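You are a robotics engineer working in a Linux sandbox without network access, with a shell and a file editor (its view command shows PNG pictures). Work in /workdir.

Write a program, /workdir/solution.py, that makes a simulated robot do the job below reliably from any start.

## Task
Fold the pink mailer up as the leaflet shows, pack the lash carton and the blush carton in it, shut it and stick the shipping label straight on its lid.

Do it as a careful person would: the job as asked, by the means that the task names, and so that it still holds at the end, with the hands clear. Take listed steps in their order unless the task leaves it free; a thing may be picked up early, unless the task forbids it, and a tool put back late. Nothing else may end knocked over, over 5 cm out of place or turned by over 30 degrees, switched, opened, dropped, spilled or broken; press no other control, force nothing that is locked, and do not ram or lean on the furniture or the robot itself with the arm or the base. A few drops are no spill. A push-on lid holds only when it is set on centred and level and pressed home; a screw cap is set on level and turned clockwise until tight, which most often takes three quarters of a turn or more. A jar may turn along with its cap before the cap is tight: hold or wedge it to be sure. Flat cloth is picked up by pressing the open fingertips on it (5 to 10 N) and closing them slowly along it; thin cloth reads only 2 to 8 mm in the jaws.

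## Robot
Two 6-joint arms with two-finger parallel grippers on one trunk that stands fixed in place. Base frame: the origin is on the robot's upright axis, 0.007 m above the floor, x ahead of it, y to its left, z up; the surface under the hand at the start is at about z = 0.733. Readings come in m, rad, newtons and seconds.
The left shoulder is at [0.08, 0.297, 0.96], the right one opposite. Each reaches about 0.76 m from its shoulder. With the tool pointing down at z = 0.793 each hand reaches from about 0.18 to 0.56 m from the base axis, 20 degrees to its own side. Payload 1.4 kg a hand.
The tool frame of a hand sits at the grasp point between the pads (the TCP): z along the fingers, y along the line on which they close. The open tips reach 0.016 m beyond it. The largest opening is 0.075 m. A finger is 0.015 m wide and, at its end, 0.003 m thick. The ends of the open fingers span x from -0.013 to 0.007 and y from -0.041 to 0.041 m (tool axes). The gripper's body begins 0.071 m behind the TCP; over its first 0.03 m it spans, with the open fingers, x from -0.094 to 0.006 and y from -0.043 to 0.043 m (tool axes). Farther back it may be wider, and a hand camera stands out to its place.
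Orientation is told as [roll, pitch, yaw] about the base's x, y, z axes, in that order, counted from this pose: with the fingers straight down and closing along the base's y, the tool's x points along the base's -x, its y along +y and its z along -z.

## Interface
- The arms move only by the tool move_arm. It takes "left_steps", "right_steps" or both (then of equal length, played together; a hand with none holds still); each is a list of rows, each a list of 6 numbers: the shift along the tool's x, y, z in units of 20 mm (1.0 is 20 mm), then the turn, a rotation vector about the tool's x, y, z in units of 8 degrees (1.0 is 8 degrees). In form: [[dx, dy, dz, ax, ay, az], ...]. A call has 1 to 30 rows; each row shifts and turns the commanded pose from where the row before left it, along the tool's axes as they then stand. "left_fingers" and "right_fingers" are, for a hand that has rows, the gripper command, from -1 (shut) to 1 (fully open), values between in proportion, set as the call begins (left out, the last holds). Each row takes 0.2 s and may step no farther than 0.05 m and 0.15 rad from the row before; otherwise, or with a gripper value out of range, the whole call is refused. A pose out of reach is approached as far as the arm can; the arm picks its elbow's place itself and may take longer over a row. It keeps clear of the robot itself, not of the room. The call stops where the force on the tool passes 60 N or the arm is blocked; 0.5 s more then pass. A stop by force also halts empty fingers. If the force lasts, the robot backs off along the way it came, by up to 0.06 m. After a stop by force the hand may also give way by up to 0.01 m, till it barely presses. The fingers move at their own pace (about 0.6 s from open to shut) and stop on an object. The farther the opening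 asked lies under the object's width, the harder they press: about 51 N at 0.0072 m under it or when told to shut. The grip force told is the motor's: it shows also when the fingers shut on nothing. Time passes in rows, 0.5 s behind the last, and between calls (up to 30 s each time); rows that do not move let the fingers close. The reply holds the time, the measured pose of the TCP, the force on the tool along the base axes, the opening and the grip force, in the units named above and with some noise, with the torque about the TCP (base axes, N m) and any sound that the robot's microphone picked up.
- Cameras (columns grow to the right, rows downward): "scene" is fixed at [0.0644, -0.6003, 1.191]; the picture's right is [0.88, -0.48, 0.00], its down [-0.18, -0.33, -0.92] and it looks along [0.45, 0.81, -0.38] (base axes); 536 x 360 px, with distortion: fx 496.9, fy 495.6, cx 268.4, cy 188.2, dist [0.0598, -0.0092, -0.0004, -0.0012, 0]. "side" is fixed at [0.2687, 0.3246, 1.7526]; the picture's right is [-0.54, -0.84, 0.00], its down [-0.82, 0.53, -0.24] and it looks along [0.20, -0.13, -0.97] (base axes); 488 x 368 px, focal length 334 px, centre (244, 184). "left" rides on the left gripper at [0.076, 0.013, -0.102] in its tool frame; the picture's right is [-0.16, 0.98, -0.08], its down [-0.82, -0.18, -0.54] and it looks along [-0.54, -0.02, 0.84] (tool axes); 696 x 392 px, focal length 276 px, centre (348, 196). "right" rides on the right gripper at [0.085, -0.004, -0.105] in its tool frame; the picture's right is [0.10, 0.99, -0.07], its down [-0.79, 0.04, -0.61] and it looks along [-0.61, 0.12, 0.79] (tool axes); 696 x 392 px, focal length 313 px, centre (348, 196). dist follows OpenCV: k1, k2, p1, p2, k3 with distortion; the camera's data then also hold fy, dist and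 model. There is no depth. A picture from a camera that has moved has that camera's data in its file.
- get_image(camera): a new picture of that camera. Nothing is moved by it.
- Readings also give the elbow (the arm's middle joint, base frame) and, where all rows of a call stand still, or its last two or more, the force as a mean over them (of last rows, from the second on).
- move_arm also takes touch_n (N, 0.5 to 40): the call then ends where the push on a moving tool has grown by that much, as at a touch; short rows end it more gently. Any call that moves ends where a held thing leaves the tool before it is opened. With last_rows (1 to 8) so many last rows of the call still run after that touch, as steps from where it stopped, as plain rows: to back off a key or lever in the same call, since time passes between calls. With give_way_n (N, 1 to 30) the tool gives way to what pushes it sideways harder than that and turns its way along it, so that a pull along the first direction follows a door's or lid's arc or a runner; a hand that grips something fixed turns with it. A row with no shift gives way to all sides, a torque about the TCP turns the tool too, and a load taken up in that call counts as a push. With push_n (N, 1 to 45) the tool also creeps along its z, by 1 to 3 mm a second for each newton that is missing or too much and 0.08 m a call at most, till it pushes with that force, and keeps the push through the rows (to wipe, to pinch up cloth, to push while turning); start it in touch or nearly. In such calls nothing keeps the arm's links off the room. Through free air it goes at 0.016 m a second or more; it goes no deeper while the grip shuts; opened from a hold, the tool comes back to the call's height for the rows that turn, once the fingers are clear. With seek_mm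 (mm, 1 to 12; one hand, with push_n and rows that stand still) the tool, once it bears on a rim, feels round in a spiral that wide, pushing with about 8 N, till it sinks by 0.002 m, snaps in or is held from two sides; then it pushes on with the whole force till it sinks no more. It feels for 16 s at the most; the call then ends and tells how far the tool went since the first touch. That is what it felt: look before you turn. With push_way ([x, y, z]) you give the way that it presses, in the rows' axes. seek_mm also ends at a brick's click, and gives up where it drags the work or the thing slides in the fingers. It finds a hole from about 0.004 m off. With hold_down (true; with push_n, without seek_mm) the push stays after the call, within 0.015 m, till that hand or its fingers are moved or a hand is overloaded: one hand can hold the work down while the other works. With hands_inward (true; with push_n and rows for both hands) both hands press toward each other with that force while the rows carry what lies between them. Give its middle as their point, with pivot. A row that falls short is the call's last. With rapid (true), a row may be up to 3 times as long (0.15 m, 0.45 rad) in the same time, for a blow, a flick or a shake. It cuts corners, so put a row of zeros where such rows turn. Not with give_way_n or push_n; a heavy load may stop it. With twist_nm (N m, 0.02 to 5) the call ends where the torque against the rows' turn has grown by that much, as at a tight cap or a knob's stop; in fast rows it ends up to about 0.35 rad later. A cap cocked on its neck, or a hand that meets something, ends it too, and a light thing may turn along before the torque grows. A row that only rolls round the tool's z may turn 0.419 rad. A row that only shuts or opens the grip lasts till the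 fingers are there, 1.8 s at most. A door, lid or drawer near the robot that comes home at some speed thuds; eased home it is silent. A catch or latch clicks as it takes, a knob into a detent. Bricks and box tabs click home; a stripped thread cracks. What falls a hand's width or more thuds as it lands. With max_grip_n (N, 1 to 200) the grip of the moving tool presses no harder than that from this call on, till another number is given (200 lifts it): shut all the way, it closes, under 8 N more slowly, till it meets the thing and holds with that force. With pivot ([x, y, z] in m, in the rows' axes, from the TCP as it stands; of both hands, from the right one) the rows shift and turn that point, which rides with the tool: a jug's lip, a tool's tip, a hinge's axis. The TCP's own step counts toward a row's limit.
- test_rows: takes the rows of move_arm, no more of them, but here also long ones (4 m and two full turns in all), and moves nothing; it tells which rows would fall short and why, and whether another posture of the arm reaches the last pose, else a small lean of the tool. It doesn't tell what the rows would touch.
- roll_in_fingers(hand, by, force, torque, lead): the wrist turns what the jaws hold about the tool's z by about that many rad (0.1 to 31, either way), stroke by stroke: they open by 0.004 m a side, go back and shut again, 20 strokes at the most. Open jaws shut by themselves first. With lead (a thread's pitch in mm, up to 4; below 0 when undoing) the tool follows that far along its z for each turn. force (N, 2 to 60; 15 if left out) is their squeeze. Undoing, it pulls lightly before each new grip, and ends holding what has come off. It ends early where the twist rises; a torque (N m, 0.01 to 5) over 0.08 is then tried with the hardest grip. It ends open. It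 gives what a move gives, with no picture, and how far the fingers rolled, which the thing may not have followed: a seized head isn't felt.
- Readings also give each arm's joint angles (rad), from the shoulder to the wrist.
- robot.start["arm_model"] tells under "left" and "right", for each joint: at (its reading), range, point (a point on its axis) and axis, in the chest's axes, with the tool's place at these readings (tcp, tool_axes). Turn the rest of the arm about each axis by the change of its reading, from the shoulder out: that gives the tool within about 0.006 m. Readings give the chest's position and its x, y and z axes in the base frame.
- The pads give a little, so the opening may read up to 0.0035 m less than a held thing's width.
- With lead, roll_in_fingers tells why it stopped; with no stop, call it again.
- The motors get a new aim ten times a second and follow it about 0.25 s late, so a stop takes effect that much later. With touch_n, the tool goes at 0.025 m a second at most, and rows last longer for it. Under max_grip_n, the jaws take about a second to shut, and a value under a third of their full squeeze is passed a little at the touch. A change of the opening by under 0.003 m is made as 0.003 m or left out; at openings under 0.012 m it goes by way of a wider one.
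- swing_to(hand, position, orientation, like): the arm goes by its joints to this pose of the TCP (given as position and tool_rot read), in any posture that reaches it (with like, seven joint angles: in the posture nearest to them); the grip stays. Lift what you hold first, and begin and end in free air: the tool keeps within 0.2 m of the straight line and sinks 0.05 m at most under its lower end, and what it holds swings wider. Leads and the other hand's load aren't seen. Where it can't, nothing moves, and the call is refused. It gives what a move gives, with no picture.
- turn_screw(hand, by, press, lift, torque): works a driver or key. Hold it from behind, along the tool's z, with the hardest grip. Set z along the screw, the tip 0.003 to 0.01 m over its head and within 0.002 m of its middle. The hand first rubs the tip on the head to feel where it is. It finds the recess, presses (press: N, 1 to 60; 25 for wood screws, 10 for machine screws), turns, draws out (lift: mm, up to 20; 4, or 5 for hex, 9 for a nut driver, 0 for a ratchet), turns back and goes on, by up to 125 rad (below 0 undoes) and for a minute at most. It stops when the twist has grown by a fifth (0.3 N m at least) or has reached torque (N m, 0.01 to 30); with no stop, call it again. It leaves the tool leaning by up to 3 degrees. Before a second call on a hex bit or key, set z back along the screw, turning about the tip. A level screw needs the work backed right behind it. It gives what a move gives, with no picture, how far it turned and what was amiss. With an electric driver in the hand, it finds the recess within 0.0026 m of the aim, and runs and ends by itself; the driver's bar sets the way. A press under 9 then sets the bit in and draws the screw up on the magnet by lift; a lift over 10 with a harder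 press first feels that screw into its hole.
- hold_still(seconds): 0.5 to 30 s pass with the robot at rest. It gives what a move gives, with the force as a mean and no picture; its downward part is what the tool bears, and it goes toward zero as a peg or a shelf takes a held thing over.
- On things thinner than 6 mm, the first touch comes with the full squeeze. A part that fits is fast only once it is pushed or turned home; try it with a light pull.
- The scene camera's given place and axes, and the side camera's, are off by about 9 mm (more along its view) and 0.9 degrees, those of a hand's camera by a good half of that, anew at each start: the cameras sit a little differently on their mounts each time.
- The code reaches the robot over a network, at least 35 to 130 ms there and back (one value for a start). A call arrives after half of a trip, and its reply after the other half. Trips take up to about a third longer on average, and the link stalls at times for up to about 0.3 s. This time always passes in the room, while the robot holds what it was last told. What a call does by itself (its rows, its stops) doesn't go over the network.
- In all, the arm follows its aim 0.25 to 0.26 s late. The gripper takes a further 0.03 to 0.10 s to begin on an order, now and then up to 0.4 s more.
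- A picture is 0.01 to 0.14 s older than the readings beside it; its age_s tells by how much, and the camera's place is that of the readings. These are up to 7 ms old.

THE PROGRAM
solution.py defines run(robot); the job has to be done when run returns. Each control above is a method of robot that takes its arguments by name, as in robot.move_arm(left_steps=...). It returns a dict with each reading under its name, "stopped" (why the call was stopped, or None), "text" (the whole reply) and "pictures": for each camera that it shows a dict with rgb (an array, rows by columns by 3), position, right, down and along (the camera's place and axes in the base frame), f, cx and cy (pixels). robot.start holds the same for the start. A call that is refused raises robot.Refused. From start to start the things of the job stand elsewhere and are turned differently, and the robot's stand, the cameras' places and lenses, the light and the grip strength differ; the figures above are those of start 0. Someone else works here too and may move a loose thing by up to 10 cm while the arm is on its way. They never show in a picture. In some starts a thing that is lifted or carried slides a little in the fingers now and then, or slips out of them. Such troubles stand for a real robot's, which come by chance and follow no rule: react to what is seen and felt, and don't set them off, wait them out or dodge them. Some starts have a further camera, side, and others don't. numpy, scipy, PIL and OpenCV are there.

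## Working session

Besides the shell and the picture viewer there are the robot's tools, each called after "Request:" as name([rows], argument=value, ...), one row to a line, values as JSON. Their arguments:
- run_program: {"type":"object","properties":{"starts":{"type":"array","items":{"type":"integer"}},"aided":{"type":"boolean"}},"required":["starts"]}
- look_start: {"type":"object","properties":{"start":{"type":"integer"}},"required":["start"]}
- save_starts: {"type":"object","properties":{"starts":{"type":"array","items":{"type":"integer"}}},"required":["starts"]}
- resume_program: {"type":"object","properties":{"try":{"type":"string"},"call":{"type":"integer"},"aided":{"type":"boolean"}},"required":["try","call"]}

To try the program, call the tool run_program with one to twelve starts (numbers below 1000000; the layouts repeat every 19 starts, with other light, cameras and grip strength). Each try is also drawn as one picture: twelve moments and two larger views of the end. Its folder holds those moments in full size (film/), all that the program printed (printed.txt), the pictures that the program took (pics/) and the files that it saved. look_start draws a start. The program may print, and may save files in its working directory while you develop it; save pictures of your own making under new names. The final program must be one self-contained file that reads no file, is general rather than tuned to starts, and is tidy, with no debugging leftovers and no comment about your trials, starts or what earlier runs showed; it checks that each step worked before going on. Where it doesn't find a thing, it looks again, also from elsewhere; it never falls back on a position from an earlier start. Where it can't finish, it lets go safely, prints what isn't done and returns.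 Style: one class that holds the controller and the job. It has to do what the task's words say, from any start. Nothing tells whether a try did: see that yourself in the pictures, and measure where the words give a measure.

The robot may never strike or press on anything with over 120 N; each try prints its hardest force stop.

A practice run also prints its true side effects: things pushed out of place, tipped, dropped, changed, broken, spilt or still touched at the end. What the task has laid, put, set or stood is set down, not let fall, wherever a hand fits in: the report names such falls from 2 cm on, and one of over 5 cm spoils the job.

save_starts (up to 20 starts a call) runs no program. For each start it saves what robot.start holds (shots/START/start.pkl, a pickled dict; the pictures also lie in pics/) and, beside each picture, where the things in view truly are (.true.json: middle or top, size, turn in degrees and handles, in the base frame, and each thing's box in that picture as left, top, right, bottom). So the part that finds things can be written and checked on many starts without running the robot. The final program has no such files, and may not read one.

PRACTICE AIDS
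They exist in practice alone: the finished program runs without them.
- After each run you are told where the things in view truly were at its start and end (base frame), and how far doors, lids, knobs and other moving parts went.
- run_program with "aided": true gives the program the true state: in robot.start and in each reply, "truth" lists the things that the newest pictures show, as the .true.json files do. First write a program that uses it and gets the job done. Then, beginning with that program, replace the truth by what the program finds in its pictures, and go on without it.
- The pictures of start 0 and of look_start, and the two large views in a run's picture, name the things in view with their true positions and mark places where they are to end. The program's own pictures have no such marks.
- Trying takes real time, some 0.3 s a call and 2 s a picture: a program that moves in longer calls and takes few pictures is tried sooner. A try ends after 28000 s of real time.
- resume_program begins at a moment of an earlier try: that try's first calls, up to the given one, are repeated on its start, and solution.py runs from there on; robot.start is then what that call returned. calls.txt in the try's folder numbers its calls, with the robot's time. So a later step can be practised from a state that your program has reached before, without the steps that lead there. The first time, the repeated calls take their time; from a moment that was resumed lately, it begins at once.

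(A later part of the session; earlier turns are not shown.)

```bash
cd /workdir && cat > t51.py <<'E'
import sys,glob; from lib import *
img=np.full((600,1050,3),255,np.uint8)
for c,run in zip([(255,0,0),(0,150,0),(0,0,255),(0,0,0)]*3,sys.argv[1:]):
    L=pickle.load(open(run+'/log.pkl','rb')); j=MailerJob.__new__(MailerJob); D=[]
    for name,k,r,st in L:
        if name=='move_arm' and st and not r['stopped'] and max(len(k.get(h+'_steps',[])) for h in SIDE)<30:
            j.reading=r; j.__dict__.update(pickle.loads(st))
            for h in SIDE:
                q=j.read_joints(h); a=arm_joints(h,j.aim[h])[0]; f=arm_frames(h,q)
                D.append(np.r_[(a-q)/DEG,-joint_torques(f,f[6][:3,3],j.force(h),np.array(r[h+'_torque'])*1e3)/1e3])
    D=np.array(D); D=D[np.abs(D[:,:6]).max(1)<15]
    for i in range(6):
        o=np.array([175+350*(i%3),150+300*(i//3)]); s=np.array([16,-(16 if i<3 else 40)])
        cv2.line(img,tuple(map(int,o+s*[-6,-6*DEG*STIFFNESS[i]/1e3])),tuple(map(int,o+s*[6,6*DEG*STIFFNESS[i]/1e3])),(190,190,190))
        cv2.drawMarker(img,tuple(map(int,o)),(200,200,200),0,280)
        for p in D[:,[i,6+i]]: cv2.circle(img,tuple(map(int,o+s*p)),1,c,-1)
    print(run,[round(np.polyfit(D[:,i]*DEG,D[:,6+i],1)[0].item(),1) for i in range(6)])
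cv2.imwrite('v/k.png',img)
E
python3 t51.py runs/088_start19 runs/088_start107 runs/089_start21 runs/087_start19
```

```text
runs/088_start19 [64.5, 77.3, 75.6, 10.5, 9.8, 8.6]
runs/088_start107 [68.9, 77.9, 77.7, 11.6, 10.0, 9.2]
runs/089_start21 [70.4, 76.8, 63.1, 13.1, 9.5, 9.2]
runs/087_start19 [66.5, 77.1, 81.8, 10.8, 9.9, 9.3]
```

View /workdir/v/k.png

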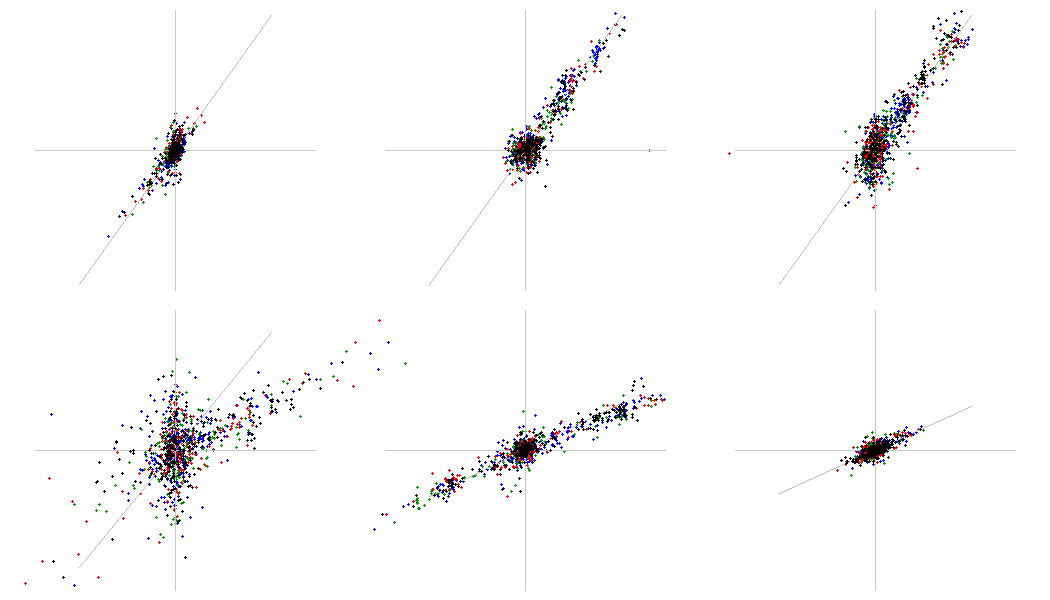

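```bash
cd /workdir
sed -i 's/STIFFNESS = np.array(\[80, 80, 80, 28, 11, 10.5\])/STIFFNESS = np.array([80, 80, 80, 10, 10, 10])/' src/a_head.py; grep -n -i "kp\|stiff\|frictionloss\|damping" rep.py | cut -c1-260; wc -l rep.py
```

```text
64:            head=f'<body name="{name}" pos="{v((h-origin)/1e3)}"><joint name="{name}" axis="{way[1]} {-way[0]} 0" range="-0.9 {2.95 if 'wing' in name or name=='tuck' else 2.65 if name in ('front',) or 'ear' in name else 2.443}" damping="0.004" armature="2e-
70:                W+=f'<body pos="{v(p/1e3)}" gravcomp="1"><inertial pos="{v(S.LINKS[i]/2e3)}" mass="{[.2,1.4,1,.45,.4,.7][i]}" diaginertia=".001 .001 .001"/><joint name="{h}{i}" axis="{v(np.eye(3)[S.AXES[i]])}" armature="{[.03,.002][i>2]}" damping="{[6,6,5,1
71:                act+=f'<position joint="{h}{i}" kp="{S.STIFFNESS[i]/1e3/(1+S.GIVE[i])}"/>'
74:                W+=f'<body name="{h}f{q}" gravcomp="1"><inertial pos="0 0 -.03" mass=".07" diaginertia="3e-5 3e-5 3e-5"/><joint name="{h}f{q}" type="slide" axis="0 {q} 0" range="0 .0375" damping="300" armature="1" solreflimit="0.004 1"/>'+''.join(g(H+['tip'
75:                act+=f'<position joint="{h}f{q}" kp="14000" forcerange="-51 51"/>'
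104:            s.neg=np.maximum(np.minimum(s.neg,(q+13*D)*.6),np.minimum(0,(q-16*D)*.6)); pk=np.maximum(s.peak,13*D-s.neg/.6); s.rest=(s.peak-13*D)*(.5+.09*s.relax)+s.neg; m.dof_frictionloss[m.jnt_dofadr[s.j]]=.085*s.My; m.dof_solimp[m.jnt_dofadr[s.j],:2]=.99
108:            lk=s.relax>2; m.qpos_spring[s.q[lk]]=90*D; m.jnt_stiffness[s.j[lk]]=3; s.relax[lk]=9; m.jnt_stiffness[s.j[:2][lk[:2]]]=10
138:            if max_grip_n: i=8*(h=='right')+6; s.m.actuator_forcerange[i:i+2,0]=-min(25,max_grip_n); s.m.dof_damping[s.m.jnt_dofadr[s.m.actuator_trnid[i:i+2,0]]]=min(300,20*max_grip_n)
175 rep.py
```

```bash
cd /workdir && sed -n '70p' rep.py | cut -c200-500; cat > f.sh <<'E'
#!/bin/bash
# compact log filter
grep -v "\] seen" | sed -E 's/ F\[[^]]*\]//g; s/[LR]\.(tip|pad)>[a-z_]*:[0-9]+ ?//g; s/R.slider>right_top:[0-9]+//; s/ [rl](be|fe|iw|ow|wt)=(8[6-9]|9[0-4])//g; s/ l(be|fe)=(1.|2[0-5])\b//g' | tr -s ' ' | cut -c1-${W:-190}
E
chmod +x f.sh; sed -i 's/| cut -c1-230/| cut -c1-400/' m.sh; ./m.sh placed n=9 k=14 | ./f.sh
```

```text
XES[i]])}" armature="{[.03,.002][i>2]}" damping="{[6,6,5,1.5,.7,.5][i]}" frictionloss="{jf*[.35,.35,.35,.08,.04,.04][i]}"/>'+''.join(g(H+a,V,'arm') for a,V in ARM.get(i,[])); p=S.LINKS[i]
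[2 38.6] hold r[ 3 20 6] w0.0 | 
[4 43.2] V True l[-137 81 35] w0.0 lbe=41 | 
[6 46.4] before l[-147 88 20] w30.0 | 
[7 47.3] in l[-128 87 21] w30.0 | 
[8 48.2] under l[-110 87 25] w30.1 lbe=36 | 
[9 49.1] grip l[-115 87 19] w2.4 box[-0 1 -0] -0 lbe=42 | 
[10 51.8] 58 l[-117 56 36] w2.5 box[-1 -0 -0] 1 bw=56 lbe=41 | 
[12 55.0] free l[-115 71 31] w2.5 box[ 0 -2 -0] 0 bw=29 lbe=42 | 
[14 56.8] drawn l[-114 72 33] w2.5 box[ 1 -2 1] -0 tilt1 bw=29 lbe=41 | 
[15 59.1] hold r[ 2 22 6] w0.0 box[-1 -2 -0] 0 bw=29 lbe=42 | 
[16 60.6] off l[-152 67 60] w26.0 box[-1 -2 -0] 0 bw=21 | 
[20 65.6] V True l[-136 -84 36] w0.0 bw=20 lfe=42 | 
[22 69.0] before l[-149 -95 18] w30.0 bw=20 | 
[23 69.9] in l[-128 -92 20] w30.0 bw=20 | 
[24 70.8] under l[-110 -93 22] w30.1 bw=20 lfe=34 | 
[25 71.7] grip l[-114 -92 18] w2.4 bw=20 lfe=42 | 
[26 74.2] 50 l[-116 -63 39] w2.3 box[-0 2 -0] -2 bw=20 fw=50 lfe=41 | 
[27 76.9] over l[-114 -61 39] w2.2 box[4 0 0] -4 bw=18 fw=50 lfe=39 | 
[29 79.1] pinch r[ 45 -73 23] w2.5 box[1 3 1] -3 tilt1 bw=20 fw=50 lfe=41 | 
[30 80.6] off l[-148 -58 70] w26.0 box[-5 11 6] -2 tilt6 bw=20 fw=41 | 
[31 83.3] by l[-158 154 40] w72.0 box[-6 11 7] -2 tilt7 bw=19 fw=40 BENT{'l': 4} | 
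[32 84.6] in l[-84 162 39] w72.0 box[-1 14 7] -3 tilt7 bw=21 fw=39 BENT{'l': 3} | 
[33 86.1] swung l[-91 141 84] w27.1 r[ 43 -59 41] w2.5 box[ 3 19 25] -5 tilt3 bw=33 fw=49 llw=4 | 
[34 87.2] swung l[-107 116 148] w9.2 r[ 38 -45 51] w2.5 box[-4 20 54] -5 tilt28 bw=31 fw=92 | 
[35 88.3] swung l[-97 50 217] w9.0 r[ 37 -54 51] w2.4 box[-8 10 13] -1 tilt13 bw=19 fw=60 | 
[36 89.4] swung l[-98 -16 234] w9.0 r[ 38 -54 49] w2.4 box[-6 11 12] -2 tilt12 bw=19 fw=60 | 
[37 90.3] lid l[-97 -16 233] w0.0 r[ 38 -54 50] w2.4 box[-6 12 12] -2 tilt12 bw=19 fw=59 | 
[38 92.0] down l[-99 32 100] w0.0 r[ 36 -38 38] w2.5 box[-10 24 6] -1 tilt6 bw=20 fw=73 | 
[40 94.8] deep l[-76 70 133] w14.0 r[ 39 -50 27] w2.5 box[-6 12 -0] -1 bw=20 fw=82 | 
[41 96.1] grip l[-95 68 105] w0.0 r[ 41 -56 30] w2.5 box[-5 7 2] -1 tilt1 bw=20 fw=78 | 
[42 98.0] pre l[-106 -91 65] w0.0 r[ 46 -48 28] w2.5 box[ 3 20 1] -2 tilt1 bw=20 fw=69 | 
[43 101.3] off r[197 -69 149] w20.0 box[ 2 25 19] -2 tilt19 bw=19 fw=55 | 
[44 102.6] over l[-109 -115 20] w0.0 box[ 2 25 19] -2 tilt19 bw=19 fw=55 | 
[46 109.9] back l[-77 78 130] w0.0 box[ 2 52 20] -8 tilt21 bw=20 fw=54 | 
FAILED back
took 9 s
```

```bash
cd /workdir && cat > t52.py <<'E'
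import sys,glob; from lib import *
np.set_printoptions(precision=2)
for run in sys.argv[1:]:
    L=pickle.load(open(run+'/log.pkl','rb')); j=MailerJob.__new__(MailerJob); D={h:[] for h in SIDE}; last={}
    for name,k,r,st in L[:34]:
        if name=='move_arm' and st:
            j.reading=r; j.__dict__.update(pickle.loads(st))
            for h in SIDE:
                q=j.read_joints(h); a=arm_joints(h,j.aim[h])[0]
                if h in last and h+'_steps' in k: D[h].append(np.r_[(a-q)*STIFFNESS/1e3,np.sign(a-last[h])])
                last[h]=a
    for h in SIDE:
        d=np.array(D[h]); f=np.array([np.polyfit(d[:,6+i],d[:,i],1) for i in range(6)]); print(run[5:],h[0],'fric',f[:,0],'bias',f[:,1])
E
python3 t52.py runs/088_start19 runs/088_start107 runs/089_start21 runs/086_start1{01,03} 2>&1 | tail -10
```

```text
088_start19 l fric [0.08 0.23 0.26 0.03 0.01 0.06] bias [ 0.08  0.15 -0.1   0.02 -0.   -0.  ]
088_start19 r fric [ 0.22  0.12  0.08 -0.01  0.05  0.06] bias [-0.03 -0.13  0.13 -0.03  0.01  0.01]
088_start107 l fric [0.21 0.31 0.37 0.03 0.04 0.03] bias [-0.09 -0.15  0.24 -0.02 -0.01  0.01]
088_start107 r fric [0.19 0.43 0.05 0.03 0.02 0.04] bias [-0.03 -0.19  0.03 -0.01  0.01 -0.01]
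089_start21 l fric [0.19 0.34 0.19 0.03 0.02 0.05] bias [-0.16 -0.06 -0.06 -0.01  0.01  0.  ]
089_start21 r fric [0.1  0.18 0.03 0.03 0.03 0.05] bias [-0.12 -0.21  0.13 -0.    0.01  0.01]
086_start101 l fric [0.15 0.32 0.13 0.03 0.01 0.03] bias [-0.16 -0.16  0.05 -0.    0.    0.03]
086_start101 r fric [0.2  0.4  0.08 0.02 0.03 0.04] bias [-0.01 -0.11  0.03 -0.   -0.01  0.01]
086_start103 l fric [0.18 0.44 0.07 0.02 0.04 0.04] bias [-0.04  0.06 -0.05  0.01 -0.01 -0.  ]
086_start103 r fric [0.11 0.16 0.05 0.03 0.05 0.06] bias [ 0.09 -0.02  0.03  0.01  0.   -0.02]
```

```bash
cd /workdir && python3 - <<'E'
p='dev/devlib.py'; s=open(p).read()
s=s.replace("""s+=f' {h[0]}{carry(invert(j.box),j.tip(h)[:3,3]).round()} F""","""s+=f' {h[0]}{(j.box[:3,:3].T@(j.tip(h)-j.goal[h][0])[:3,3]).round()+0} F""")
open(p,'w').write(s)
p='src/b_core.py'; s=open(p).read()
s=s.replace('''                paths[hand] = [(self.goal[hand][0], self.load[hand] - push * [[0.8, 0.8, 0], [0, 0, 0]])
                               for _, push in paths[OTHER[hand]]]
''','''                paths[hand] = [self.braced(hand, *point) for point in paths[OTHER[hand]]]
''')
s=s.replace('''    def move(self, fingers''','''    def braced(self, hand, tip, push):
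        """The path point at which a hand that holds the mailer down meets the other hand's sideways push."""
        here, force = self.goal[hand][0], -0.8 * push[0] * [1, 1, 0]
        twist = np.cross((tip - here)[:3, 3], force) * [0, 0, O('tw', 1) * (self.opening(hand) > 1)]
        return here, self.load[hand] + [force, twist]

    def move(self, fingers''')
open(p,'w').write(s)
p='src/e_fold.py'; s=open(p).read()
s=s.replace("right=[wall(front, -pull, lift=lift)]","right=[wall(front, lift=lift)]")
open(p,'w').write(s)
E
./m.sh ajar n=9 k=13 | ./f.sh | tail -n +6
```

```text
[8 74.2] 50 l[-2 3 0] w2.3 box[-1 1 -0] -1 bw=20 fw=50 lfe=41 | 
[9 76.9] over l[ 0 4 -1] w2.1 box[4 1 0] -3 bw=19 fw=49 lfe=40 | 
[11 79.1] pinch r[-1 1 2] w2.4 box[1 4 1] -3 tilt1 bw=20 fw=50 lfe=41 | 
[12 80.6] off l[ 0 -2 -4] w26.0 box[-7 13 7] -1 tilt7 bw=19 fw=39 | 
[13 83.3] by l[-4 -6 -3] w72.0 box[-8 13 8] -1 tilt8 bw=20 fw=39 BENT{'l': 4} | 
[14 84.6] in l[-9 -3 -3] w72.0 box[-1 15 7] -3 tilt7 bw=21 fw=39 BENT{'l': 3} | L.fing>left_wing:2
[15 86.1] swung l[ 1 -4 -1] w27.0 r[-3 10 11] w2.4 box[-1 14 9] -3 tilt9 bw=19 fw=38 | L.fing>left_wing:2 
[16 87.2] swung l[ 0 -2 -2] w9.0 r[-14 18 17] w2.5 box[-18 18 16] 0 tilt15 bw=20 fw=49 | 
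[17 88.3] swung l[-2 -1 -1] w9.0 r[-14 20 19] w2.5 box[-19 18 19] 0 tilt18 bw=19 fw=51 | 
[18 89.4] swung l[ -2 -10 -5] w9.0 r[-14 19 16] w2.5 box[-17 16 17] 1 tilt16 bw=19 fw=52 | 
[19 90.3] lid l[ -2 -10 -6] w0.0 r[-13 19 16] w2.4 box[-16 16 17] 0 tilt17 bw=19 fw=52 | 
[20 92.0] down l[ -7 -30 -26] w0.0 r[-20 34 25] w2.5 box[-23 36 14] 1 tilt12 bw=20 fw=63 | 
[22 94.8] deep l[ -5 -10 -1] w14.0 r[-9 8 1] w2.4 box[-11 10 -0] 0 bw=21 fw=82 | 
[23 96.1] grip l[-21 -12 -32] w0.0 r[-9 11 8] w2.4 box[-11 13 4] 0 tilt4 bw=20 fw=73 | 
[24 98.0] pre l[ -32 -101 -65] w0.0 r[ 2 21 4] w2.4 box[ 4 26 2] -3 tilt1 bw=20 fw=68 | 
[25 101.3] off r[-3 1 -1] w20.0 box[ 4 30 0] -3 bw=18 fw=41 | 
[26 102.6] over l[-35 -72 -77] w0.0 box[ 4 30 0] -3 bw=18 fw=41 | 
[28 109.9] back l[-3 2 -7] w0.0 box[ 4 30 0] -3 bw=18 fw=41 | 
FAILED back
took 5 s
```

```bash
cd /workdir && ./b.sh 99; python3 t50.py runs/089_start21 right 109 110 111 112 113 114 115 116 117 118 119 | sed 's/ff.*lag/lag/' | tr -s ' '; python3 t50.py runs/088_start19 right 108 109 110 111 113 115 117 | sed 's/ff.*lag/lag/' | tr -s ' '; sed -n '92,110p' rep.py | cut -c1-420
```

```text
109 q [ 58.8 36. 43.8 -126.8 -13.2 45.6] tau [-1. 7. -9. -1. 0. 0.] F [ 1.7 -1.2 1.5] T [-50. 1.6 -40. ] lag [-2.5 0.8 1.4] [ 0.3 0.6 -0. ]
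110 q [ 58.7 36.2 43.7 -128.2 -13.6 44.3] tau [-0. 4. -8. 2. 1. 3.] F [-2.4 1.5 1.6] T [-960.9 -650.2 -610. ] lag [-0.3 -1.7 -0.9] [ 0.1 -1. 1.2]
111 q [ 58.7 36.1 43.7 -128.1 -13.5 45.3] tau [ 0. 5. -8. 2. 1. 1.] F [ 1.6 -1. 1.3] T [101.5 46.8 -80. ] lag [-0.3 -2.4 -1.5] [-0.3 -0.5 0.5]
112 q [ 58.7 36.1 43.7 -128.3 -13.5 45.5] tau [ 0. 5. -8. 2. 1. 0.] F [1.3 0.3 1.3] T [101.8 56.8 10. ] lag [-0.2 -2.7 -1.8] [-0.5 -0.4 0.4]
113 q [ 58.6 36.1 43.7 -128.2 -13.5 45.6] tau [ 1. 5. -7. 2. 1. 0.] F [ 0.3 -0.3 0.6] T [ 98.7 -43.1 -20. ] lag [-0.4 -3.2 -1.9] [-0.6 -0.3 0.4]
114 q [ 58.6 35.6 43.5 -128.9 -14.2 45.4] tau [ 2. -1. 0. 5. 1. 0.] F [ 0.9 -0.9 -3.2] T [220.3 323.2 -70. ] lag [ 3.2 -9.8 -5.2] [-1.8 -1.7 1.1]
115 q [ 50.9 31.6 30.2 -99.3 2.9 41.4] tau [-2. 0. -4. 5. 0. -1.] F [-0.8 -0.1 0.7] T [207.7 243.6 -10. ] lag [ 5.4 -12.1 -4.4] [-2.7 -1.3 0.2]
116 q [ 48.6 31.5 24.7 -89.5 8.2 41.3] tau [-1. 5. -4. 3. -1. -1.] F [ 0.9 -2.2 -3.2] T [228.1 253. 10. ] lag [ 4.3 -12.3 -6.2] [-2.5 -1.2 -0.5]
117 q [ 49.2 31.5 25.6 -91.1 7. 41.6] tau [ 1. -5. 8. 1. -2. -1.] F [-0.3 0. -0.4] T [196.8 213.9 160. ] lag [ 4.7 -12.4 -4.6] [-1.7 -0.8 -0.6]
118 q [ 49.4 31.5 26.1 -91.3 7. 41.7] tau [-1. -5. 1. 1. -2. -2.] F [-0.8 0.4 -0.1] T [155.6 175.2 160. ] lag [ 3.6 -9.9 -2.5] [-1.6 -0.6 -0.9]
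119 q [ 45.3 37.1 15.9 -77.1 16. 42. ] tau [-2. 12. 0. -4. -3. -2.] F [ 3.7 -2.2 4.3] T [-53.7 201.8 220. ] lag [-2.8 1.5 -3.2] [ 0.7 0.4 -1.5]
108 q [ 60.6 41. 33.1 -122.8 -11.6 46.4] tau [ 1. 3. -10. 1. -0. -0.] F [ 3.5 -2.4 2.5] T [11.3 29.5 40. ] lag [-4.8 1. 3.3] [0.1 0.4 0.1]
109 q [ 60.5 41. 32.9 -123.1 -11.8 44.3] tau [ 1. 3. -7. 2. 0. 3.] F [-0.5 -0.4 3.4] T [-945.2 -317.9 -500. ] lag [-3.9 0.5 2.7] [ 0.8 -1. 1.7]
110 q [ 60.5 41. 32.9 -123.5 -11.8 45.5] tau [ 1. 3. -7. 2. 0. 1.] F [ 1.7 -1. 0.2] T [ 38.5 188.5 -50. ] lag [-2.5 -1.2 0.6] [-0.1 -0.8 0.9]
111 q [ 60.5 41.1 33. -123.9 -11.9 45.7] tau [ 2. 2. -8. 3. 1. 1.] F [ 1.1 -1.8 1.5] T [ 84.9 106.3 -50. ] lag [-2.4 -2. 0. ] [-0.4 -0.8 0.8]
113 q [ 60.4 40.5 32.6 -124.3 -12.9 45.6] tau [ 3. -1. 2. 5. 2. 1.] F [ 0.5 -0.3 0.2] T [ 215.1 330.7 -180. ] lag [ 0.1 -10. -4.1] [-1.7 -1.9 1.8]
115 q [ 51.1 37.7 13.5 -86.9 9.6 40.6] tau [ 1. 10. -1. 3. -1. -1.] F [-0. -0.4 -0.1] T [273.7 298. 40. ] lag [ 3.1 -13.9 -8.7] [-2.8 -1.5 0.3]
117 q [ 52. 37.6 14.9 -87.9 8.4 41.4] tau [-2. 0. 5. -0. -2. -2.] F [-1.8 -0. 0.2] T [109.9 -4.9 170. ] lag [ 1.1 -8.2 -3.1] [-1.5 -0.2 -0.7]
        s.start['pictures']=pickle.load(open(f'/workdir/shots/{int(n)}/start.pkl','rb'))['pictures']
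    KEYS=('peak','relax','rest','aim','grip','cmd','neg'); neg=0
    def state(s): return pickle.dumps((s.d.qpos,s.d.ctrl,s.d.time,s.m.actuator_forcerange,s.m.eq_data,s.d.eq_active,[getattr(s,k) for k in s.KEYS]))
    def load(s,b):
        s.d.qpos[:],s.d.ctrl[:],s.d.time,s.m.actuator_forcerange[:],s.m.eq_data[:],s.d.eq_active[:],r=pickle.loads(b); s.__dict__.update(zip(s.KEYS,r)); s.play(.02)
    def play(s,t,to=None):
        m,d=s.m,s.d; n=int(round(t/.02)); a=dict(s.cmd); f=np.zeros(6)
        for k in range(n):
            for i,h in enumerate(S.SIDE):
                if to and h in to: s.cmd[h]=a[h]+(to[h]-a[h])*(k+1)/n
                d.ctrl[8*i:8*i+6]+=(s.cmd[h]-d.ctrl[8*i:8*i+6])*.2; d.ctrl[8*i+6:8*i+8]+=np.clip((s.grip[h] if s.grip[h]>.01 else -5)/2e3-d.ctrl[8*i+6],-.00125,.00125)
            q=d.qpos[s.q]; s.peak=np.maximum(s.peak,q); s.relax+=(q>s.peak-.1)*(q>1)*(1-s.relax)*.02/4
            s.neg=np.maximum(np.minimum(s.neg,(q+13*D)*.6),np.minimum(0,(q-16*D)*.6)); pk=np.maximum(s.peak,13*D-s.neg/.6); s.rest=(s.peak-13*D)*(.5+.09*s.relax)+s.neg; m.dof_frictionloss[m.jnt_dofadr[s.j]]=.085*s.My; m.dof_solimp[m.jnt_dofadr[s.j],:2]=.999; m.dof_solref[m.jnt_dofadr[s.j],0]=.004; m.qpos_spring[s.q]=s.rest; m.jnt_stiffness[s.j]=s.My*(.92-s.soft*(1-np.exp(-(pk-13*D)/.5)))/(pk-(pk-13*D)*.5)
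            for h in S.SIDE:
                a1,a2=s.names.index(h+' top'),s.names.index(h+' inner'); H=h[0].upper()
                if q[a1]+q[a2]>165*D and min(q[:2])>78*D and 5+max([0]+[v for k_,v in s.touch.items() if k_.startswith((H+'.fin',H+'.tip',H+'.sli')) and k_.endswith((h+' inner',h+' top'))])>13: s.relax[a1]=s.relax[a2]=9
            lk=s.relax>2; m.qpos_spring[s.q[lk]]=90*D; m.jnt_stiffness[s.j[lk]]=3; s.relax[lk]=9; m.jnt_stiffness[s.j[:2][lk[:2]]]=10
            mujoco.mj_step(m,d,10)
            if k%5==4 or k==0:
```

```bash
cd /workdir && grep -n "s.My=" rep.py | cut -c1-500; grep -n "def __init__" rep.py | cut -c1-300; tail -12 rep.py | cut -c1-400; cat sw.py
```

```text
86:        s.My=crease*np.array([{'front':190,'back':190,'lid':174,'tuck':170,'ear':58,'outer':114,'top':107,'inner':107,'wing':80}[k.split()[-1]] for k in s.names])*.00172
53:    def __init__(s,n=9,mu=.9,muf=.5,jf=1.5,mut=.32,muc=.45,crease=1.,seed=0,err=0.,x=None,y=None,yaw=None,**k):
    rep=Rep(**o); R=S.Rec(rep); j=S.MailerJob(R); R.job=j; R.rep=rep; R.opt=S.OPT=o
    if tag: b,d=pickle.load(open(f'/workdir/st/{tag}.pkl','rb')); rep.load(b); j.__dict__.update(d); R.upd(rep.reply())
    else: j.box=S.true_box(R.T); j.table=j.box[2,3]; j.gauge=np.eye(4); tag='cal'
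    if o.get('err'):
        for h in S.SIDE: j.errors[h][9:12]=rep.rng.normal(0,o['err'],3)
    try: S.experiment(j,tag)
    except Exception: print(' <'.join(f'{f.name}:{f.lineno}' for f in traceback.extract_tb(sys.exc_info()[2])[:0:-1]),repr(sys.exc_info()[1]))
    return rep,j
if __name__=='__main__':
    o={a.split('=')[0]:float(a.split('=')[1]) for a in sys.argv[1:] if '=' in a}; t=time.time()
    rep,j=trial(*[a for a in sys.argv[1:] if '=' not in a],**o); print('took %.0f s'%(time.time()-t))
    if rep.film: sheet(rep.film,'/workdir/v/rep.png')
"""sw.py state 'regex' common... -- variant1 -- variant2 ; a variant is k=v words, values may be lists a,b"""
import sys,io,re,itertools,contextlib,multiprocessing as mp,rep
def one(a):
    tag,pat,o,lab=a; b=io.StringIO()
    with contextlib.redirect_stdout(b): rep.trial(None if tag=='-' else tag,nokeep=1,**o)
    out=[]
    for l in b.getvalue().split('\n'):
        if re.search(pat,l) or 'Error' in l:
            l=re.sub(r'^\[.*?\] ','',l); l=re.sub(DROP,'',l); out.append(re.sub(' +',' ',l).replace('[ ','[').strip())
    return lab+' :: '+' ; '.join(out)
import os
DROP=os.environ.get('DROP',r' F\[.*?\]|\|.*| [lr](be|fe|iw|ow|wt|lw)=-?\d+')
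if __name__=='__main__':
    tag,pat,*w=sys.argv[1:]; ks=[x.split('=') for x in w]; jobs=[]
    for c in itertools.product(*[v.split(',') for k,v in ks]):
        jobs.append((tag,pat,{k:float(x) for (k,v),x in zip(ks,c)},' '.join(x for (k,v),x in zip(ks,c) if ',' in v)))
    with mp.Pool(2) as p:
        for r in p.imap(one,jobs): print(r[:int(os.environ.get('W',220))])
```

```bash
cd /workdir && cat > t53.py <<'E'
import sys,glob; from lib import *
def go(run,pat):
    j,V,L=replay(run); tags={}
    for l in open(run+'/out.txt'):
        m=re.match(r'\[(\d+) \S+\] (%s) ([lr])\['%pat,l)
        if m: tags[int(m[1])]=(m[2],{'l':'left','r':'right'}[m[3]],' '.join(re.findall(r'\w+=-?\d+',l)))
    S=sorted((pickle.load(open(f,'rb')) for f in glob.glob(run+'/state_*.pkl')),key=lambda s:s[0])
    for name,k,r,st in L:
        if r.get('n') in tags and 'left_position' in r:
            t,h,a=tags[r['n']]; j.reading=r; j.__dict__.update(pickle.loads(st)); R=j.box[:3,:3].T
            trim=next((s[2]['trim'][h] for s in S if s[0]>=r['n']),j.trim[h])
            q=j.read_joints(h); f=arm_frames(h,q); tau=(arm_joints(h,j.aim[h])[0]-q)*STIFFNESS; w=1/np.array([300,400,300,40,40,50])
            A=joint_torques(f,carry(f[6],TIP),np.eye(3)); F=np.linalg.lstsq(A*w[:,None],tau*w,rcond=None)[0]
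            print(run[5:8],r['n'],t,h[0],'F',R@F,'ff',R@j.goal[h][1][0],a[:70])
for a,b in zip(sys.argv[1::2],sys.argv[2::2]): go(glob.glob('runs/'+a+'*')[0],b)
E
python3 t53.py 089_start21 '90|140|swung|58|50' 072 'down|up|55|105|90|140' 075 '90|135' 081 back 078 '88|bent|50|68|shut'| tr -s ' '
```

```text
089 88 58 l F [-0.6 0.4 -1.5] ff [ 0. 0. -3.] bw=59 lbe=42
089 107 50 l F [-0.5 -0.2 -2.3] ff [ 0. 0. -3.] bw=22 fw=53 lbe=23 lfe=42
089 114 swung l F [-0.8 0.1 1.9] ff [-0. -0.7 1. ] bw=35 fw=52 lbe=23 llw=8
089 115 swung l F [-0.5 -0.6 1.6] ff [-0. -1.1 0.8] bw=35 fw=89 lbe=23 llw=14
089 116 swung l F [-0.2 -1.1 0.9] ff [-0. -1.3 0.4] bw=37 fw=114 lbe=23 llw=11
089 117 swung l F [-0.5 -1.7 1.3] ff [-0. -1.6 0. ] bw=44 fw=123 lbe=23 llw=9 l=3
089 153 90 r F [-1.1 -0.1 -0. ] ff [-2.4 0.8 -0. ] bw=62 lbe=17 llw=4 l=27 rbe=97 rfe=-42
089 154 140 r F [-0.5 0.9 0.5] ff [-0.7 2.5 -0.2] bw=61 fw=95 lbe=17 llw=4 l=28 rbe=162 rfe=-42
072 91 down r F [-5.3 1.2 -2.6] ff [-0.8 0. 1.2] bw=88 llw=4 rbe=82 rfe=77 riw=13 row=17 rwt=14
072 92 up r F [-0.3 -0.4 0. ] ff [-1.5 0. -0.1] bw=88 llw=4 rbe=89 rfe=88 riw=6 row=84 rwt=7
072 94 55 r F [-1.1 -0.2 -2.2] ff [-2.3 0. -3.3] fw=83 llw=4 rbe=90 rfe=90 riw=14 row=90 rwt=40
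072 95 105 r F [ 0.2 1.3 -4.1] ff [ 1. -0. -3.9] fw=83 llw=4 rbe=90 rfe=90 riw=29 row=90 rwt=83
072 114 90 l F [ 0.3 -3.7 3.4] ff [ 2.4 0.8 -0. ] fw=88 lbe=101 lfe=-9 llw=4 rbe=90 rfe=90 riw=100 row=90 rwt=80
072 115 140 l F [ 0.2 -1.3 1.8] ff [ 0.7 2.5 -0.2] bw=89 lbe=153 lfe=-9 llw=4 rbe=90 rfe=90 riw=100 row=90 rwt=80
072 119 90 l F [ 0.4 -0.2 2.2] ff [ 2.4 -0.8 -0. ] fw=89 lbe=79 lfe=100 rbe=90 rfe=90 riw=100 row=90 rwt=80
072 120 140 l F [ 1.8 -1.6 0.3] ff [ 0.7 -2.4 -0.4] bw=89 fw=89 lbe=79 lfe=153 rbe=90 rfe=90 riw=100 row=90 rwt=80
072 128 down l F [ 2.1 -0.5 -0.3] ff [ 0.8 -0. 1.2] fw=89 lbe=79 lfe=80 liw=12 low=21 lwt=13 rbe=90 rfe=90 riw=100 row=90 
072 129 up l F [-0.9 -2.5 3.6] ff [ 1.5 -0. -0.1] lbe=89 lfe=89 liw=5 low=86 lwt=6 rbe=90 rfe=90 riw=100 row=90 rwt=80
072 131 55 l F [ 0.8 -1.4 0.3] ff [ 2.3 -0. -3.3] lbe=90 lfe=90 liw=14 low=90 lwt=46 rbe=90 rfe=90 riw=100 row=90 rwt=80
072 132 105 l F [-1.1 -0.8 0. ] ff [-1. 0. -3.9] lbe=90 lfe=90 liw=20 low=90 lwt=99 rbe=90 rfe=90 riw=100 row=90 rwt=80
075 163 90 r F [-1. 0.4 0.9] ff [-4. -0. -0.] fw=90 lbe=90 liw=93 low=90 lwt=87 rbe=90 riw=91 rlw=101 row=90 rwt=88
075 164 135 r F [-0.9 0.7 -0. ] ff [-2.1 2.1 -0.2] fw=89 lbe=90 liw=93 low=90 lwt=87 l=-3 rbe=90 riw=91 rlw=130 rwt=88
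075 176 90 l F [ 1.8 -0.7 0.9] ff [ 4. -0. -0.] fw=90 lbe=90 liw=93 llw=98 low=90 lwt=87 rbe=90 riw=92 row=90 rwt=88
075 177 135 l F [ 1.4 0.6 -0. ] ff [ 2.1 2.1 -0.2] fw=90 lbe=90 llw=133 lwt=87 l=-3 rbe=90 riw=91 rlw=97 row=90 rwt=88
075 184 90 l F [-0.3 0.9 -0.4] ff [0. 0. 0.] bw=88 fw=90 llw=96 lwt=87 rbe=90 riw=92 rlw=97 row=90 rwt=88 tf=87
078 195 88 l F [-0.1 1.1 -4.6] ff [-0. 2.2 -6. ] bw=91 fw=90 llw=96 lwt=87 l=11 rbe=90 riw=91 rlw=97 row=90 rwt=88 tf=9
078 196 bent l F [-0.9 2.2 -5.5] ff [-0. 3. -6.5] bw=91 fw=90 llw=96 lwt=87 l=18 rbe=90 riw=91 rlw=97 row=90 rwt=88 tf=1
078 198 50 l F [ 0.6 -0.6 -2.6] ff [ 0. 0. -5.] bw=91 fw=90 llw=96 lwt=87 l=58 rbe=90 riw=91 rlw=95 row=90 rwt=88 tf=1
078 200 68 l F [ 1.1 2. -5.6] ff [ 0. 0. -5.] bw=91 fw=90 llw=96 lwt=87 l=66 rbe=90 riw=91 rlw=95 row=90 rwt=88 tf=1
078 203 shut l F [ 2.3 2. -11.4] ff [ 0. 0. -8.] bw=91 fw=89 llw=96 lwt=87 l=92 rbe=90 riw=91 rlw=95 row=90 rwt=88 tf=8
```

```bash
cd /workdir && sed -i 's/crease=1\.,seed/crease=.65,seed/; s/=\.085\*s\.My/=.13*s.My/; s/(\.5+\.09\*s\.relax)/(.47+.09*s.relax)/' rep.py; ./m.sh placed n=9 k=14 | ./f.sh | tail -n +17
```

```text
[26 74.2] 50 l[-1 1 0] w2.4 box[-0 0 -0] -1 bw=19 fw=51 lfe=41 | 
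[27 76.9] over l[ 0 2 -1] w2.0 box[ 3 -1 0] -3 bw=15 fw=51 lfe=39 | 
[29 79.1] pinch r[-1 -1 1] w2.5 box[2 2 0] -3 bw=16 fw=50 lfe=40 | 
[30 80.6] off l[ 1 -1 -3] w26.0 box[-2 8 4] -2 tilt4 bw=17 fw=44 | 
[31 83.3] by l[-4 -6 -2] w72.0 box[-3 8 4] -2 tilt4 bw=17 fw=44 BENT{'l': 4} | 
[32 84.6] in l[-9 -3 -2] w72.0 box[ 1 11 5] -3 tilt5 bw=19 fw=43 BENT{'l': 3} | 
[33 86.1] swung l[ 1 -11 -13] w27.1 r[-1 11 10] w2.4 box[ 5 16 23] -5 tilt6 bw=32 fw=53 llw=4 | 
[34 87.2] swung l[-10 -1 -14] w9.1 r[-5 18 11] w2.5 box[-1 15 50] -5 tilt29 bw=32 fw=95 llw=3 | L.fing>left_wing:3
[35 88.3] swung l[-1 -2 0] w9.0 r[-5 7 5] w2.4 box[-4 4 10] -1 tilt10 bw=13 fw=64 | L.fing>left_wing:3 
[36 89.4] swung l[ -2 -11 -4] w9.0 r[-4 3 2] w2.4 box[-3 -0 8] -1 tilt7 bw=15 fw=66 | 
[37 90.3] lid l[ -1 -11 -5] w0.0 r[-5 3 2] w2.4 box[-4 -1 8] -1 tilt8 bw=15 fw=66 | 
[38 92.0] down l[ -7 -30 -25] w0.0 r[-8 19 10] w2.4 box[-7 22 4] -1 tilt4 bw=18 fw=75 | 
[40 94.8] deep l[ -5 -11 0] w14.0 r[-6 10 1] w2.4 box[-5 12 -0] -1 bw=18 fw=82 | 
[41 96.1] grip l[-21 -13 -31] w0.0 r[-4 4 2] w2.4 box[-3 6 1] -1 bw=18 fw=79 | 
[42 98.0] pre l[ -31 -102 -65] w0.0 r[ 0 16 2] w2.4 box[ 3 20 0] -2 bw=17 fw=69 | 
[43 101.3] off r[-3 1 -1] w20.0 box[ 3 17 16] -3 tilt16 bw=17 fw=56 | 
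[44 102.6] over l[-34 -73 -77] w0.0 box[ 3 17 16] -3 tilt16 bw=17 fw=56 | 
[46 109.9] back l[-2 1 -6] w0.0 box[ 4 46 18] -10 tilt18 bw=18 fw=56 | 
FAILED back
took 8 s
```

```bash
cd /workdir && sed -i 's/status(self, "swung", "left", "right"); angle==54 and snap(self, "b",.8,(0,20,110))/status(self, "swung", "left", "right"); snap(self, "b l",.9,(-30,90,80))/' src/e_fold.py && ./m.sh front n=9 k=1 nokeep=1 | head -6 | tr -s ' ' | cut -c1-260
```

```text
[1 83.3] by l[-4 -6 -2] F[ 0 -4 0] w72.0 box[-3 8 4] -2 tilt4 bw=17 fw=44 lbe=18 lfe=20 BENT{'l': 4} | 
[2 84.6] in l[-9 -3 -2] F[-1 -4 1] w72.0 box[ 1 11 5] -3 tilt5 bw=19 fw=43 lbe=18 lfe=20 BENT{'l': 3} | L.pad>left_wing:2
[3 86.1] swung l[ 1 -11 -13] F[-2 6 -2] w27.1 r[-1 11 11] F[-0 1 -0] w2.5 box[ 5 16 23] -5 tilt6 bw=32 fw=53 lbe=18 lfe=20 llw=4 | L.pad>left_wing:2
[4 87.2] swung l[ -9 -1 -14] F[ 0 -1 -3] w9.1 r[-5 18 11] F[ 2 -2 -1] w2.5 box[-1 16 51] -5 tilt29 bw=32 fw=95 lbe=18 lfe=20 llw=3 | L.pad>left_wing:3 L.fing>left_wing:3
[5 88.3] swung l[-1 -2 0] F[-1 3 1] w9.0 r[-5 6 5] F[ 3 -2 0] w2.4 box[-4 4 10] -1 tilt10 bw=14 fw=64 lbe=18 lfe=19 | L.fing>left_wing:3 L.pad>left_wing:2 L.tip>left_wing:4
[6 89.4] swung l[ -2 -11 -4] F[-3 4 2] w9.0 r[-4 3 2] F[-2 4 0] w2.4 box[-3 -0 8] -1 tilt7 bw=15 fw=66 lbe=18 lfe=19 | 
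```

View /workdir/v/rep.png

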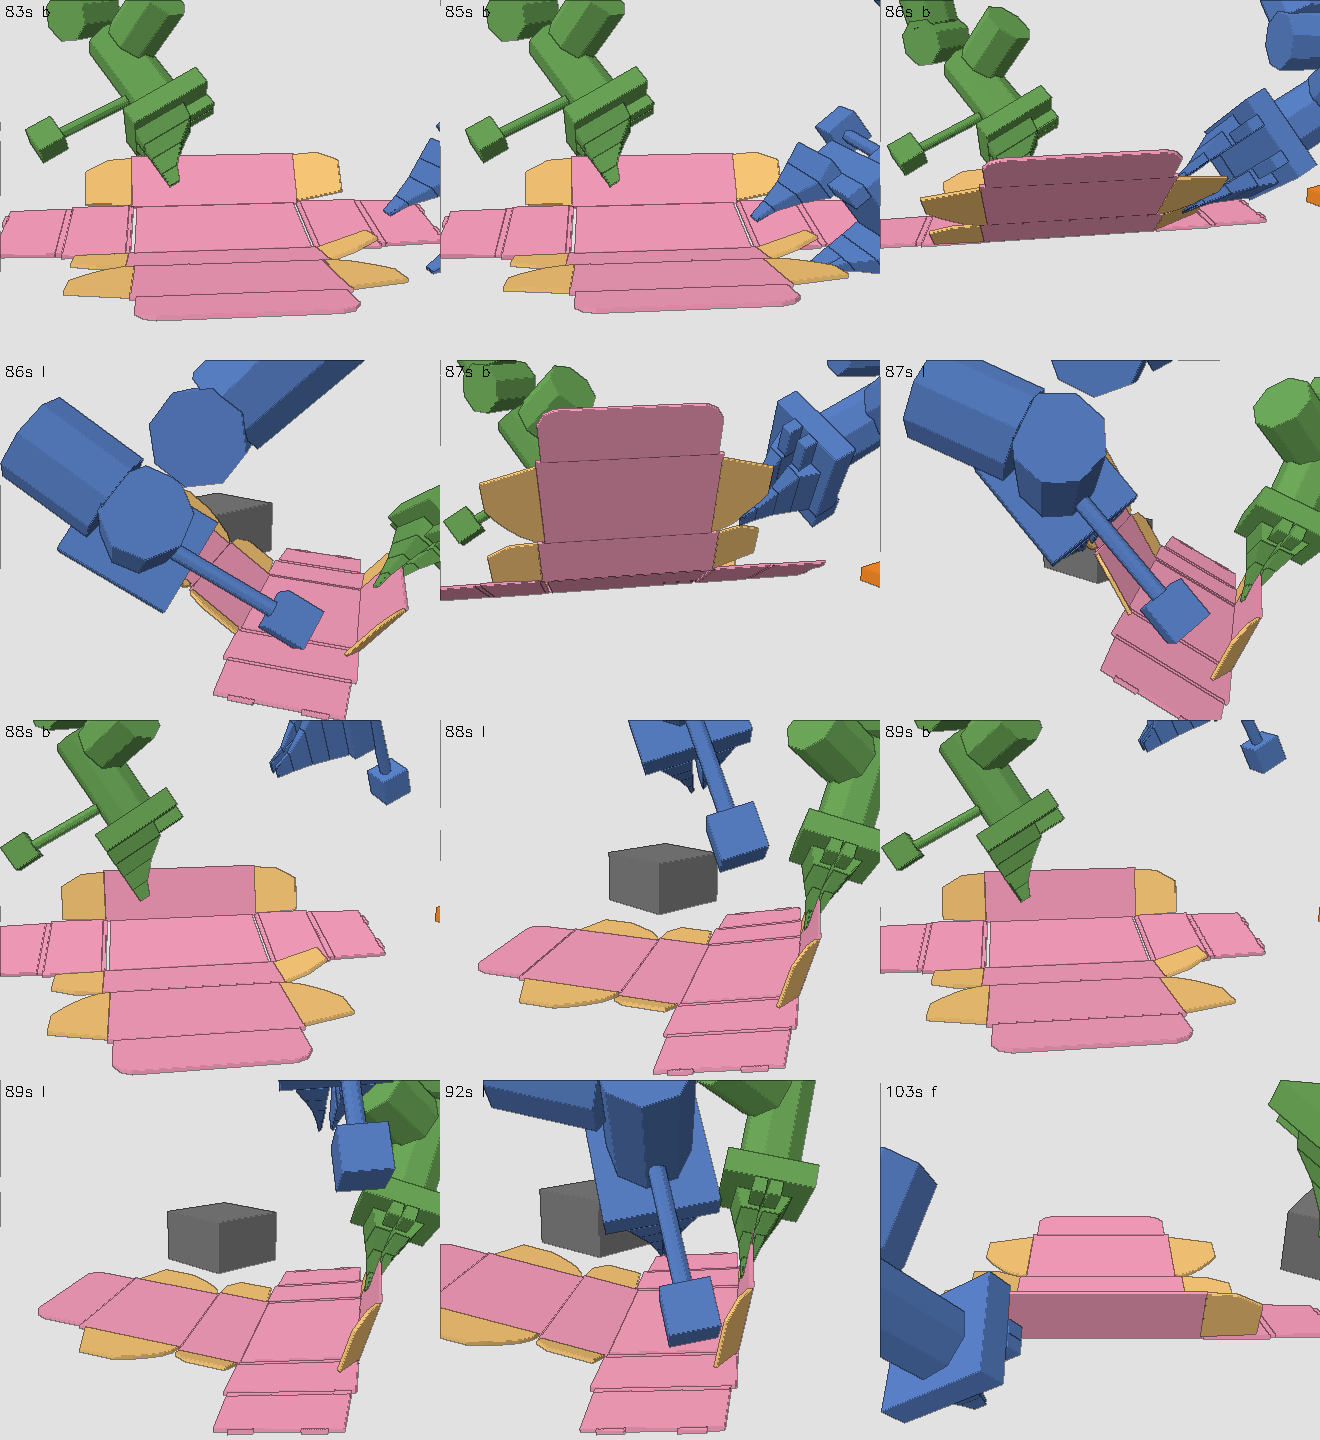

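```bash
cd /workdir && python3 - <<'E'
p='src/e_fold.py'; s=open(p).read()
s=s.replace('; snap(self, "b l",.9,(-30,90,80))','')
s=s.replace("right=[wall(front, lift=lift)]","right=[wall(front, pull / 2, lift=lift)]")
s=s.replace('''self.move(fingers={"left": 72}, speed=200,
''','''self.move(fingers={"left": 72}, speed=200, right=[self.shifted("right", (0, -12, 0))],
''')
open(p,'w').write(s)
E
./m.sh front n=9 k=12 | ./f.sh
```

```text
[1 83.3] by l[-4 -6 -2] w72.0 box[-2 -0 5] -2 tilt5 bw=17 fw=43 BENT{'l': 4} | 
[2 84.6] in l[-9 -3 -2] w72.0 box[2 1 5] -4 tilt5 bw=19 fw=43 BENT{'l': 3} | 
[3 86.1] swung l[ -1 -8 -12] w27.1 r[-1 8 10] w2.4 box[ 4 12 20] -4 tilt5 bw=34 fw=52 llw=5 | 
[4 87.2] swung l[ -9 -1 -11] w9.2 r[-7 14 10] w2.5 box[-3 10 46] -4 tilt26 bw=33 fw=93 llw=10 | 
[5 88.3] swung l[-5 2 -3] w9.1 r[-7 -7 0] w2.5 box[ -9 -23 46] 1 tilt36 bw=40 fw=112 llw=5 low=-3 l=4 | L.fin>left_wing:1 
[6 89.4] swung l[-3 -6 -4] w9.1 r[-3 -9 -4] w2.5 box[ -5 -33 50] 1 tilt47 bw=45 fw=122 llw=3 low=-4 l=5 | 
[7 90.3] lid l[-4 -1 -3] w3.0 r[ -3 -12 -5] w2.5 box[ -5 -37 49] 1 tilt48 bw=43 fw=124 llw=9 low=-3 | 
[8 92.0] down l[-5 6 10] w3.0 r[ -4 -10 4] w2.5 box[ -6 -11 2] 2 tilt1 bw=61 fw=85 llw=8 l=31 | 
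[10 94.8] deep l[-7 -3 2] w14.1 r[ -6 -11 2] w2.4 box[ -7 -12 -0] 1 bw=62 fw=86 l=21 | 
[11 96.1] grip l[-4 8 -5] w2.6 r[ -6 -10 2] w2.4 box[ -7 -12 -0] 1 bw=59 fw=82 l=23 | 
[12 98.0] pre l[-3 -6 5] w2.6 r[ -6 -11 2] w2.4 box[ -7 -12 -0] 1 bw=105 fw=75 l=3 | 
[13 101.3] off r[-3 1 -1] w20.0 box[ -8 -12 -0] 0 bw=88 fw=69 l=24 | 
[14 102.6] over l[-3 14 15] w2.6 box[ -8 -13 -0] -0 bw=100 fw=68 l=41 | 
[16 109.9] back l[-1 5 -2] w2.6 box[ -5 -12 0] -0 bw=63 fw=66 l=20 | 
FAILED back
took 4 s
```

```bash
cd /workdir && python3 - <<'E'
p='src/e_fold.py'; s=open(p).read()
s=s.replace("right=[wall(front, pull / 2, lift=lift)]","right=[wall(front, pull * O('rp', 0), lift=lift)]")
a=s.index("        wing = lambda angle, pull, press"); b=s.index("    def on_lid_corner")
s=s[:a]+'''        wing = lambda angle, pull, press, lift=0, tilt=0, ahead=0: lid(angle, (0, -pull, -press), depth, lift, tilt, 30, 11, wall=angle + ahead)
        self.move(left=[wing(94, 3, 1, 12, 48), wing(100, 3.5, 3, 8, 24), wing(104, 3.5, 4)],
                  right=[wall(angle, (0, O('rd', 2), up), lift=z) for angle, up, z in ((78, 1, 12), (76, 2, 8), (70, -3, 0))]); status(self, "down", "left", "right"); snap(self, "l")
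        self.move(left=[wing(116, 3.5, 5, ahead=4), wing(O('top', 128), 3, 6, ahead=8)], right=[wall(angle, (0, 2, -5)) for angle in (58, 52)]); status(self, "over", "left", "right"); snap(self, "l r")
        self.note(self.robot.hold_still(seconds=5))
        self.move(left=[wing(118, 1, 3), wing(100, 0, 2), wing(82, 0, 1)], right=[wall(angle, (0, 0, -5)) for angle in (54, 62, 66)]); status(self, "back", "left", "right")
        self.move(fingers={"left": 30}, left=[lid(82, depth=d, dip=30, rake=5) for d in (depth, depth, -15)])

    def take_lid(self):
        """Takes the upright lid's corner with the left hand, which then holds the mailer by it."""
        point = lambda back: self.on_lid_corner("left", self.angles["back"], self.angles["lid"], back=back)
        self.move(fingers={"left": 30}, speed=100, left=[point(35), point(0)]); status(self, "deep", "left")
        self.grip("left"); status(self, "grip", "left")

'''+s[b:]
open(p,'w').write(s)
p='dev/e10.py'; s=open(p).read()
s=s.replace("""    yield 'poseR',lambda:(j.carry""","""    yield 'poseR',lambda:(j.take_lid(),j.move(fingers={"right": 20}, right=[j.on_front_wall('right',66, back=back) for back in (0, 0, 60)] + [j.stand_by("right", -70)]),j.carry""")
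open(p,'w').write(s)
E
./m.sh front n=9 k=12 | ./f.sh | tail -n +5
```

```text
[5 88.3] swung l[-5 2 -3] w9.1 r[-6 -2 2] w2.4 box[ -8 -19 50] 1 tilt38 bw=39 fw=113 llw=6 low=-4 l=3 | L.fin>left_wing:1
[6 89.4] swung l[-3 -6 -4] w9.1 r[-2 -4 -3] w2.5 box[ -3 -29 52] 1 tilt49 bw=45 fw=124 llw=3 low=-4 l=5 | L.fin>left_wing:1 
[7 90.3] lid l[-4 0 -3] w3.0 r[-2 -7 -4] w2.5 box[ -3 -34 51] 1 tilt50 bw=42 fw=125 llw=9 low=-3 | 
[8 91.8] down l[-6 10 10] w2.9 r[-6 -9 4] w2.5 box[ -8 -11 2] 2 tilt1 bw=72 fw=71 llw=8 l=37 | 
[9 93.1] over l[-6 22 19] w2.9 r[-10 -10 1] w2.4 box[-11 -11 -0] 1 bw=82 fw=54 llw=9 l=57 | 
[11 100.2] back l[-6 16 3] w3.0 r[-10 -4 1] w2.4 box[-10 -3 -0] -0 bw=54 fw=66 llw=10 l=36 | 
FAILED back
took 4 s
```

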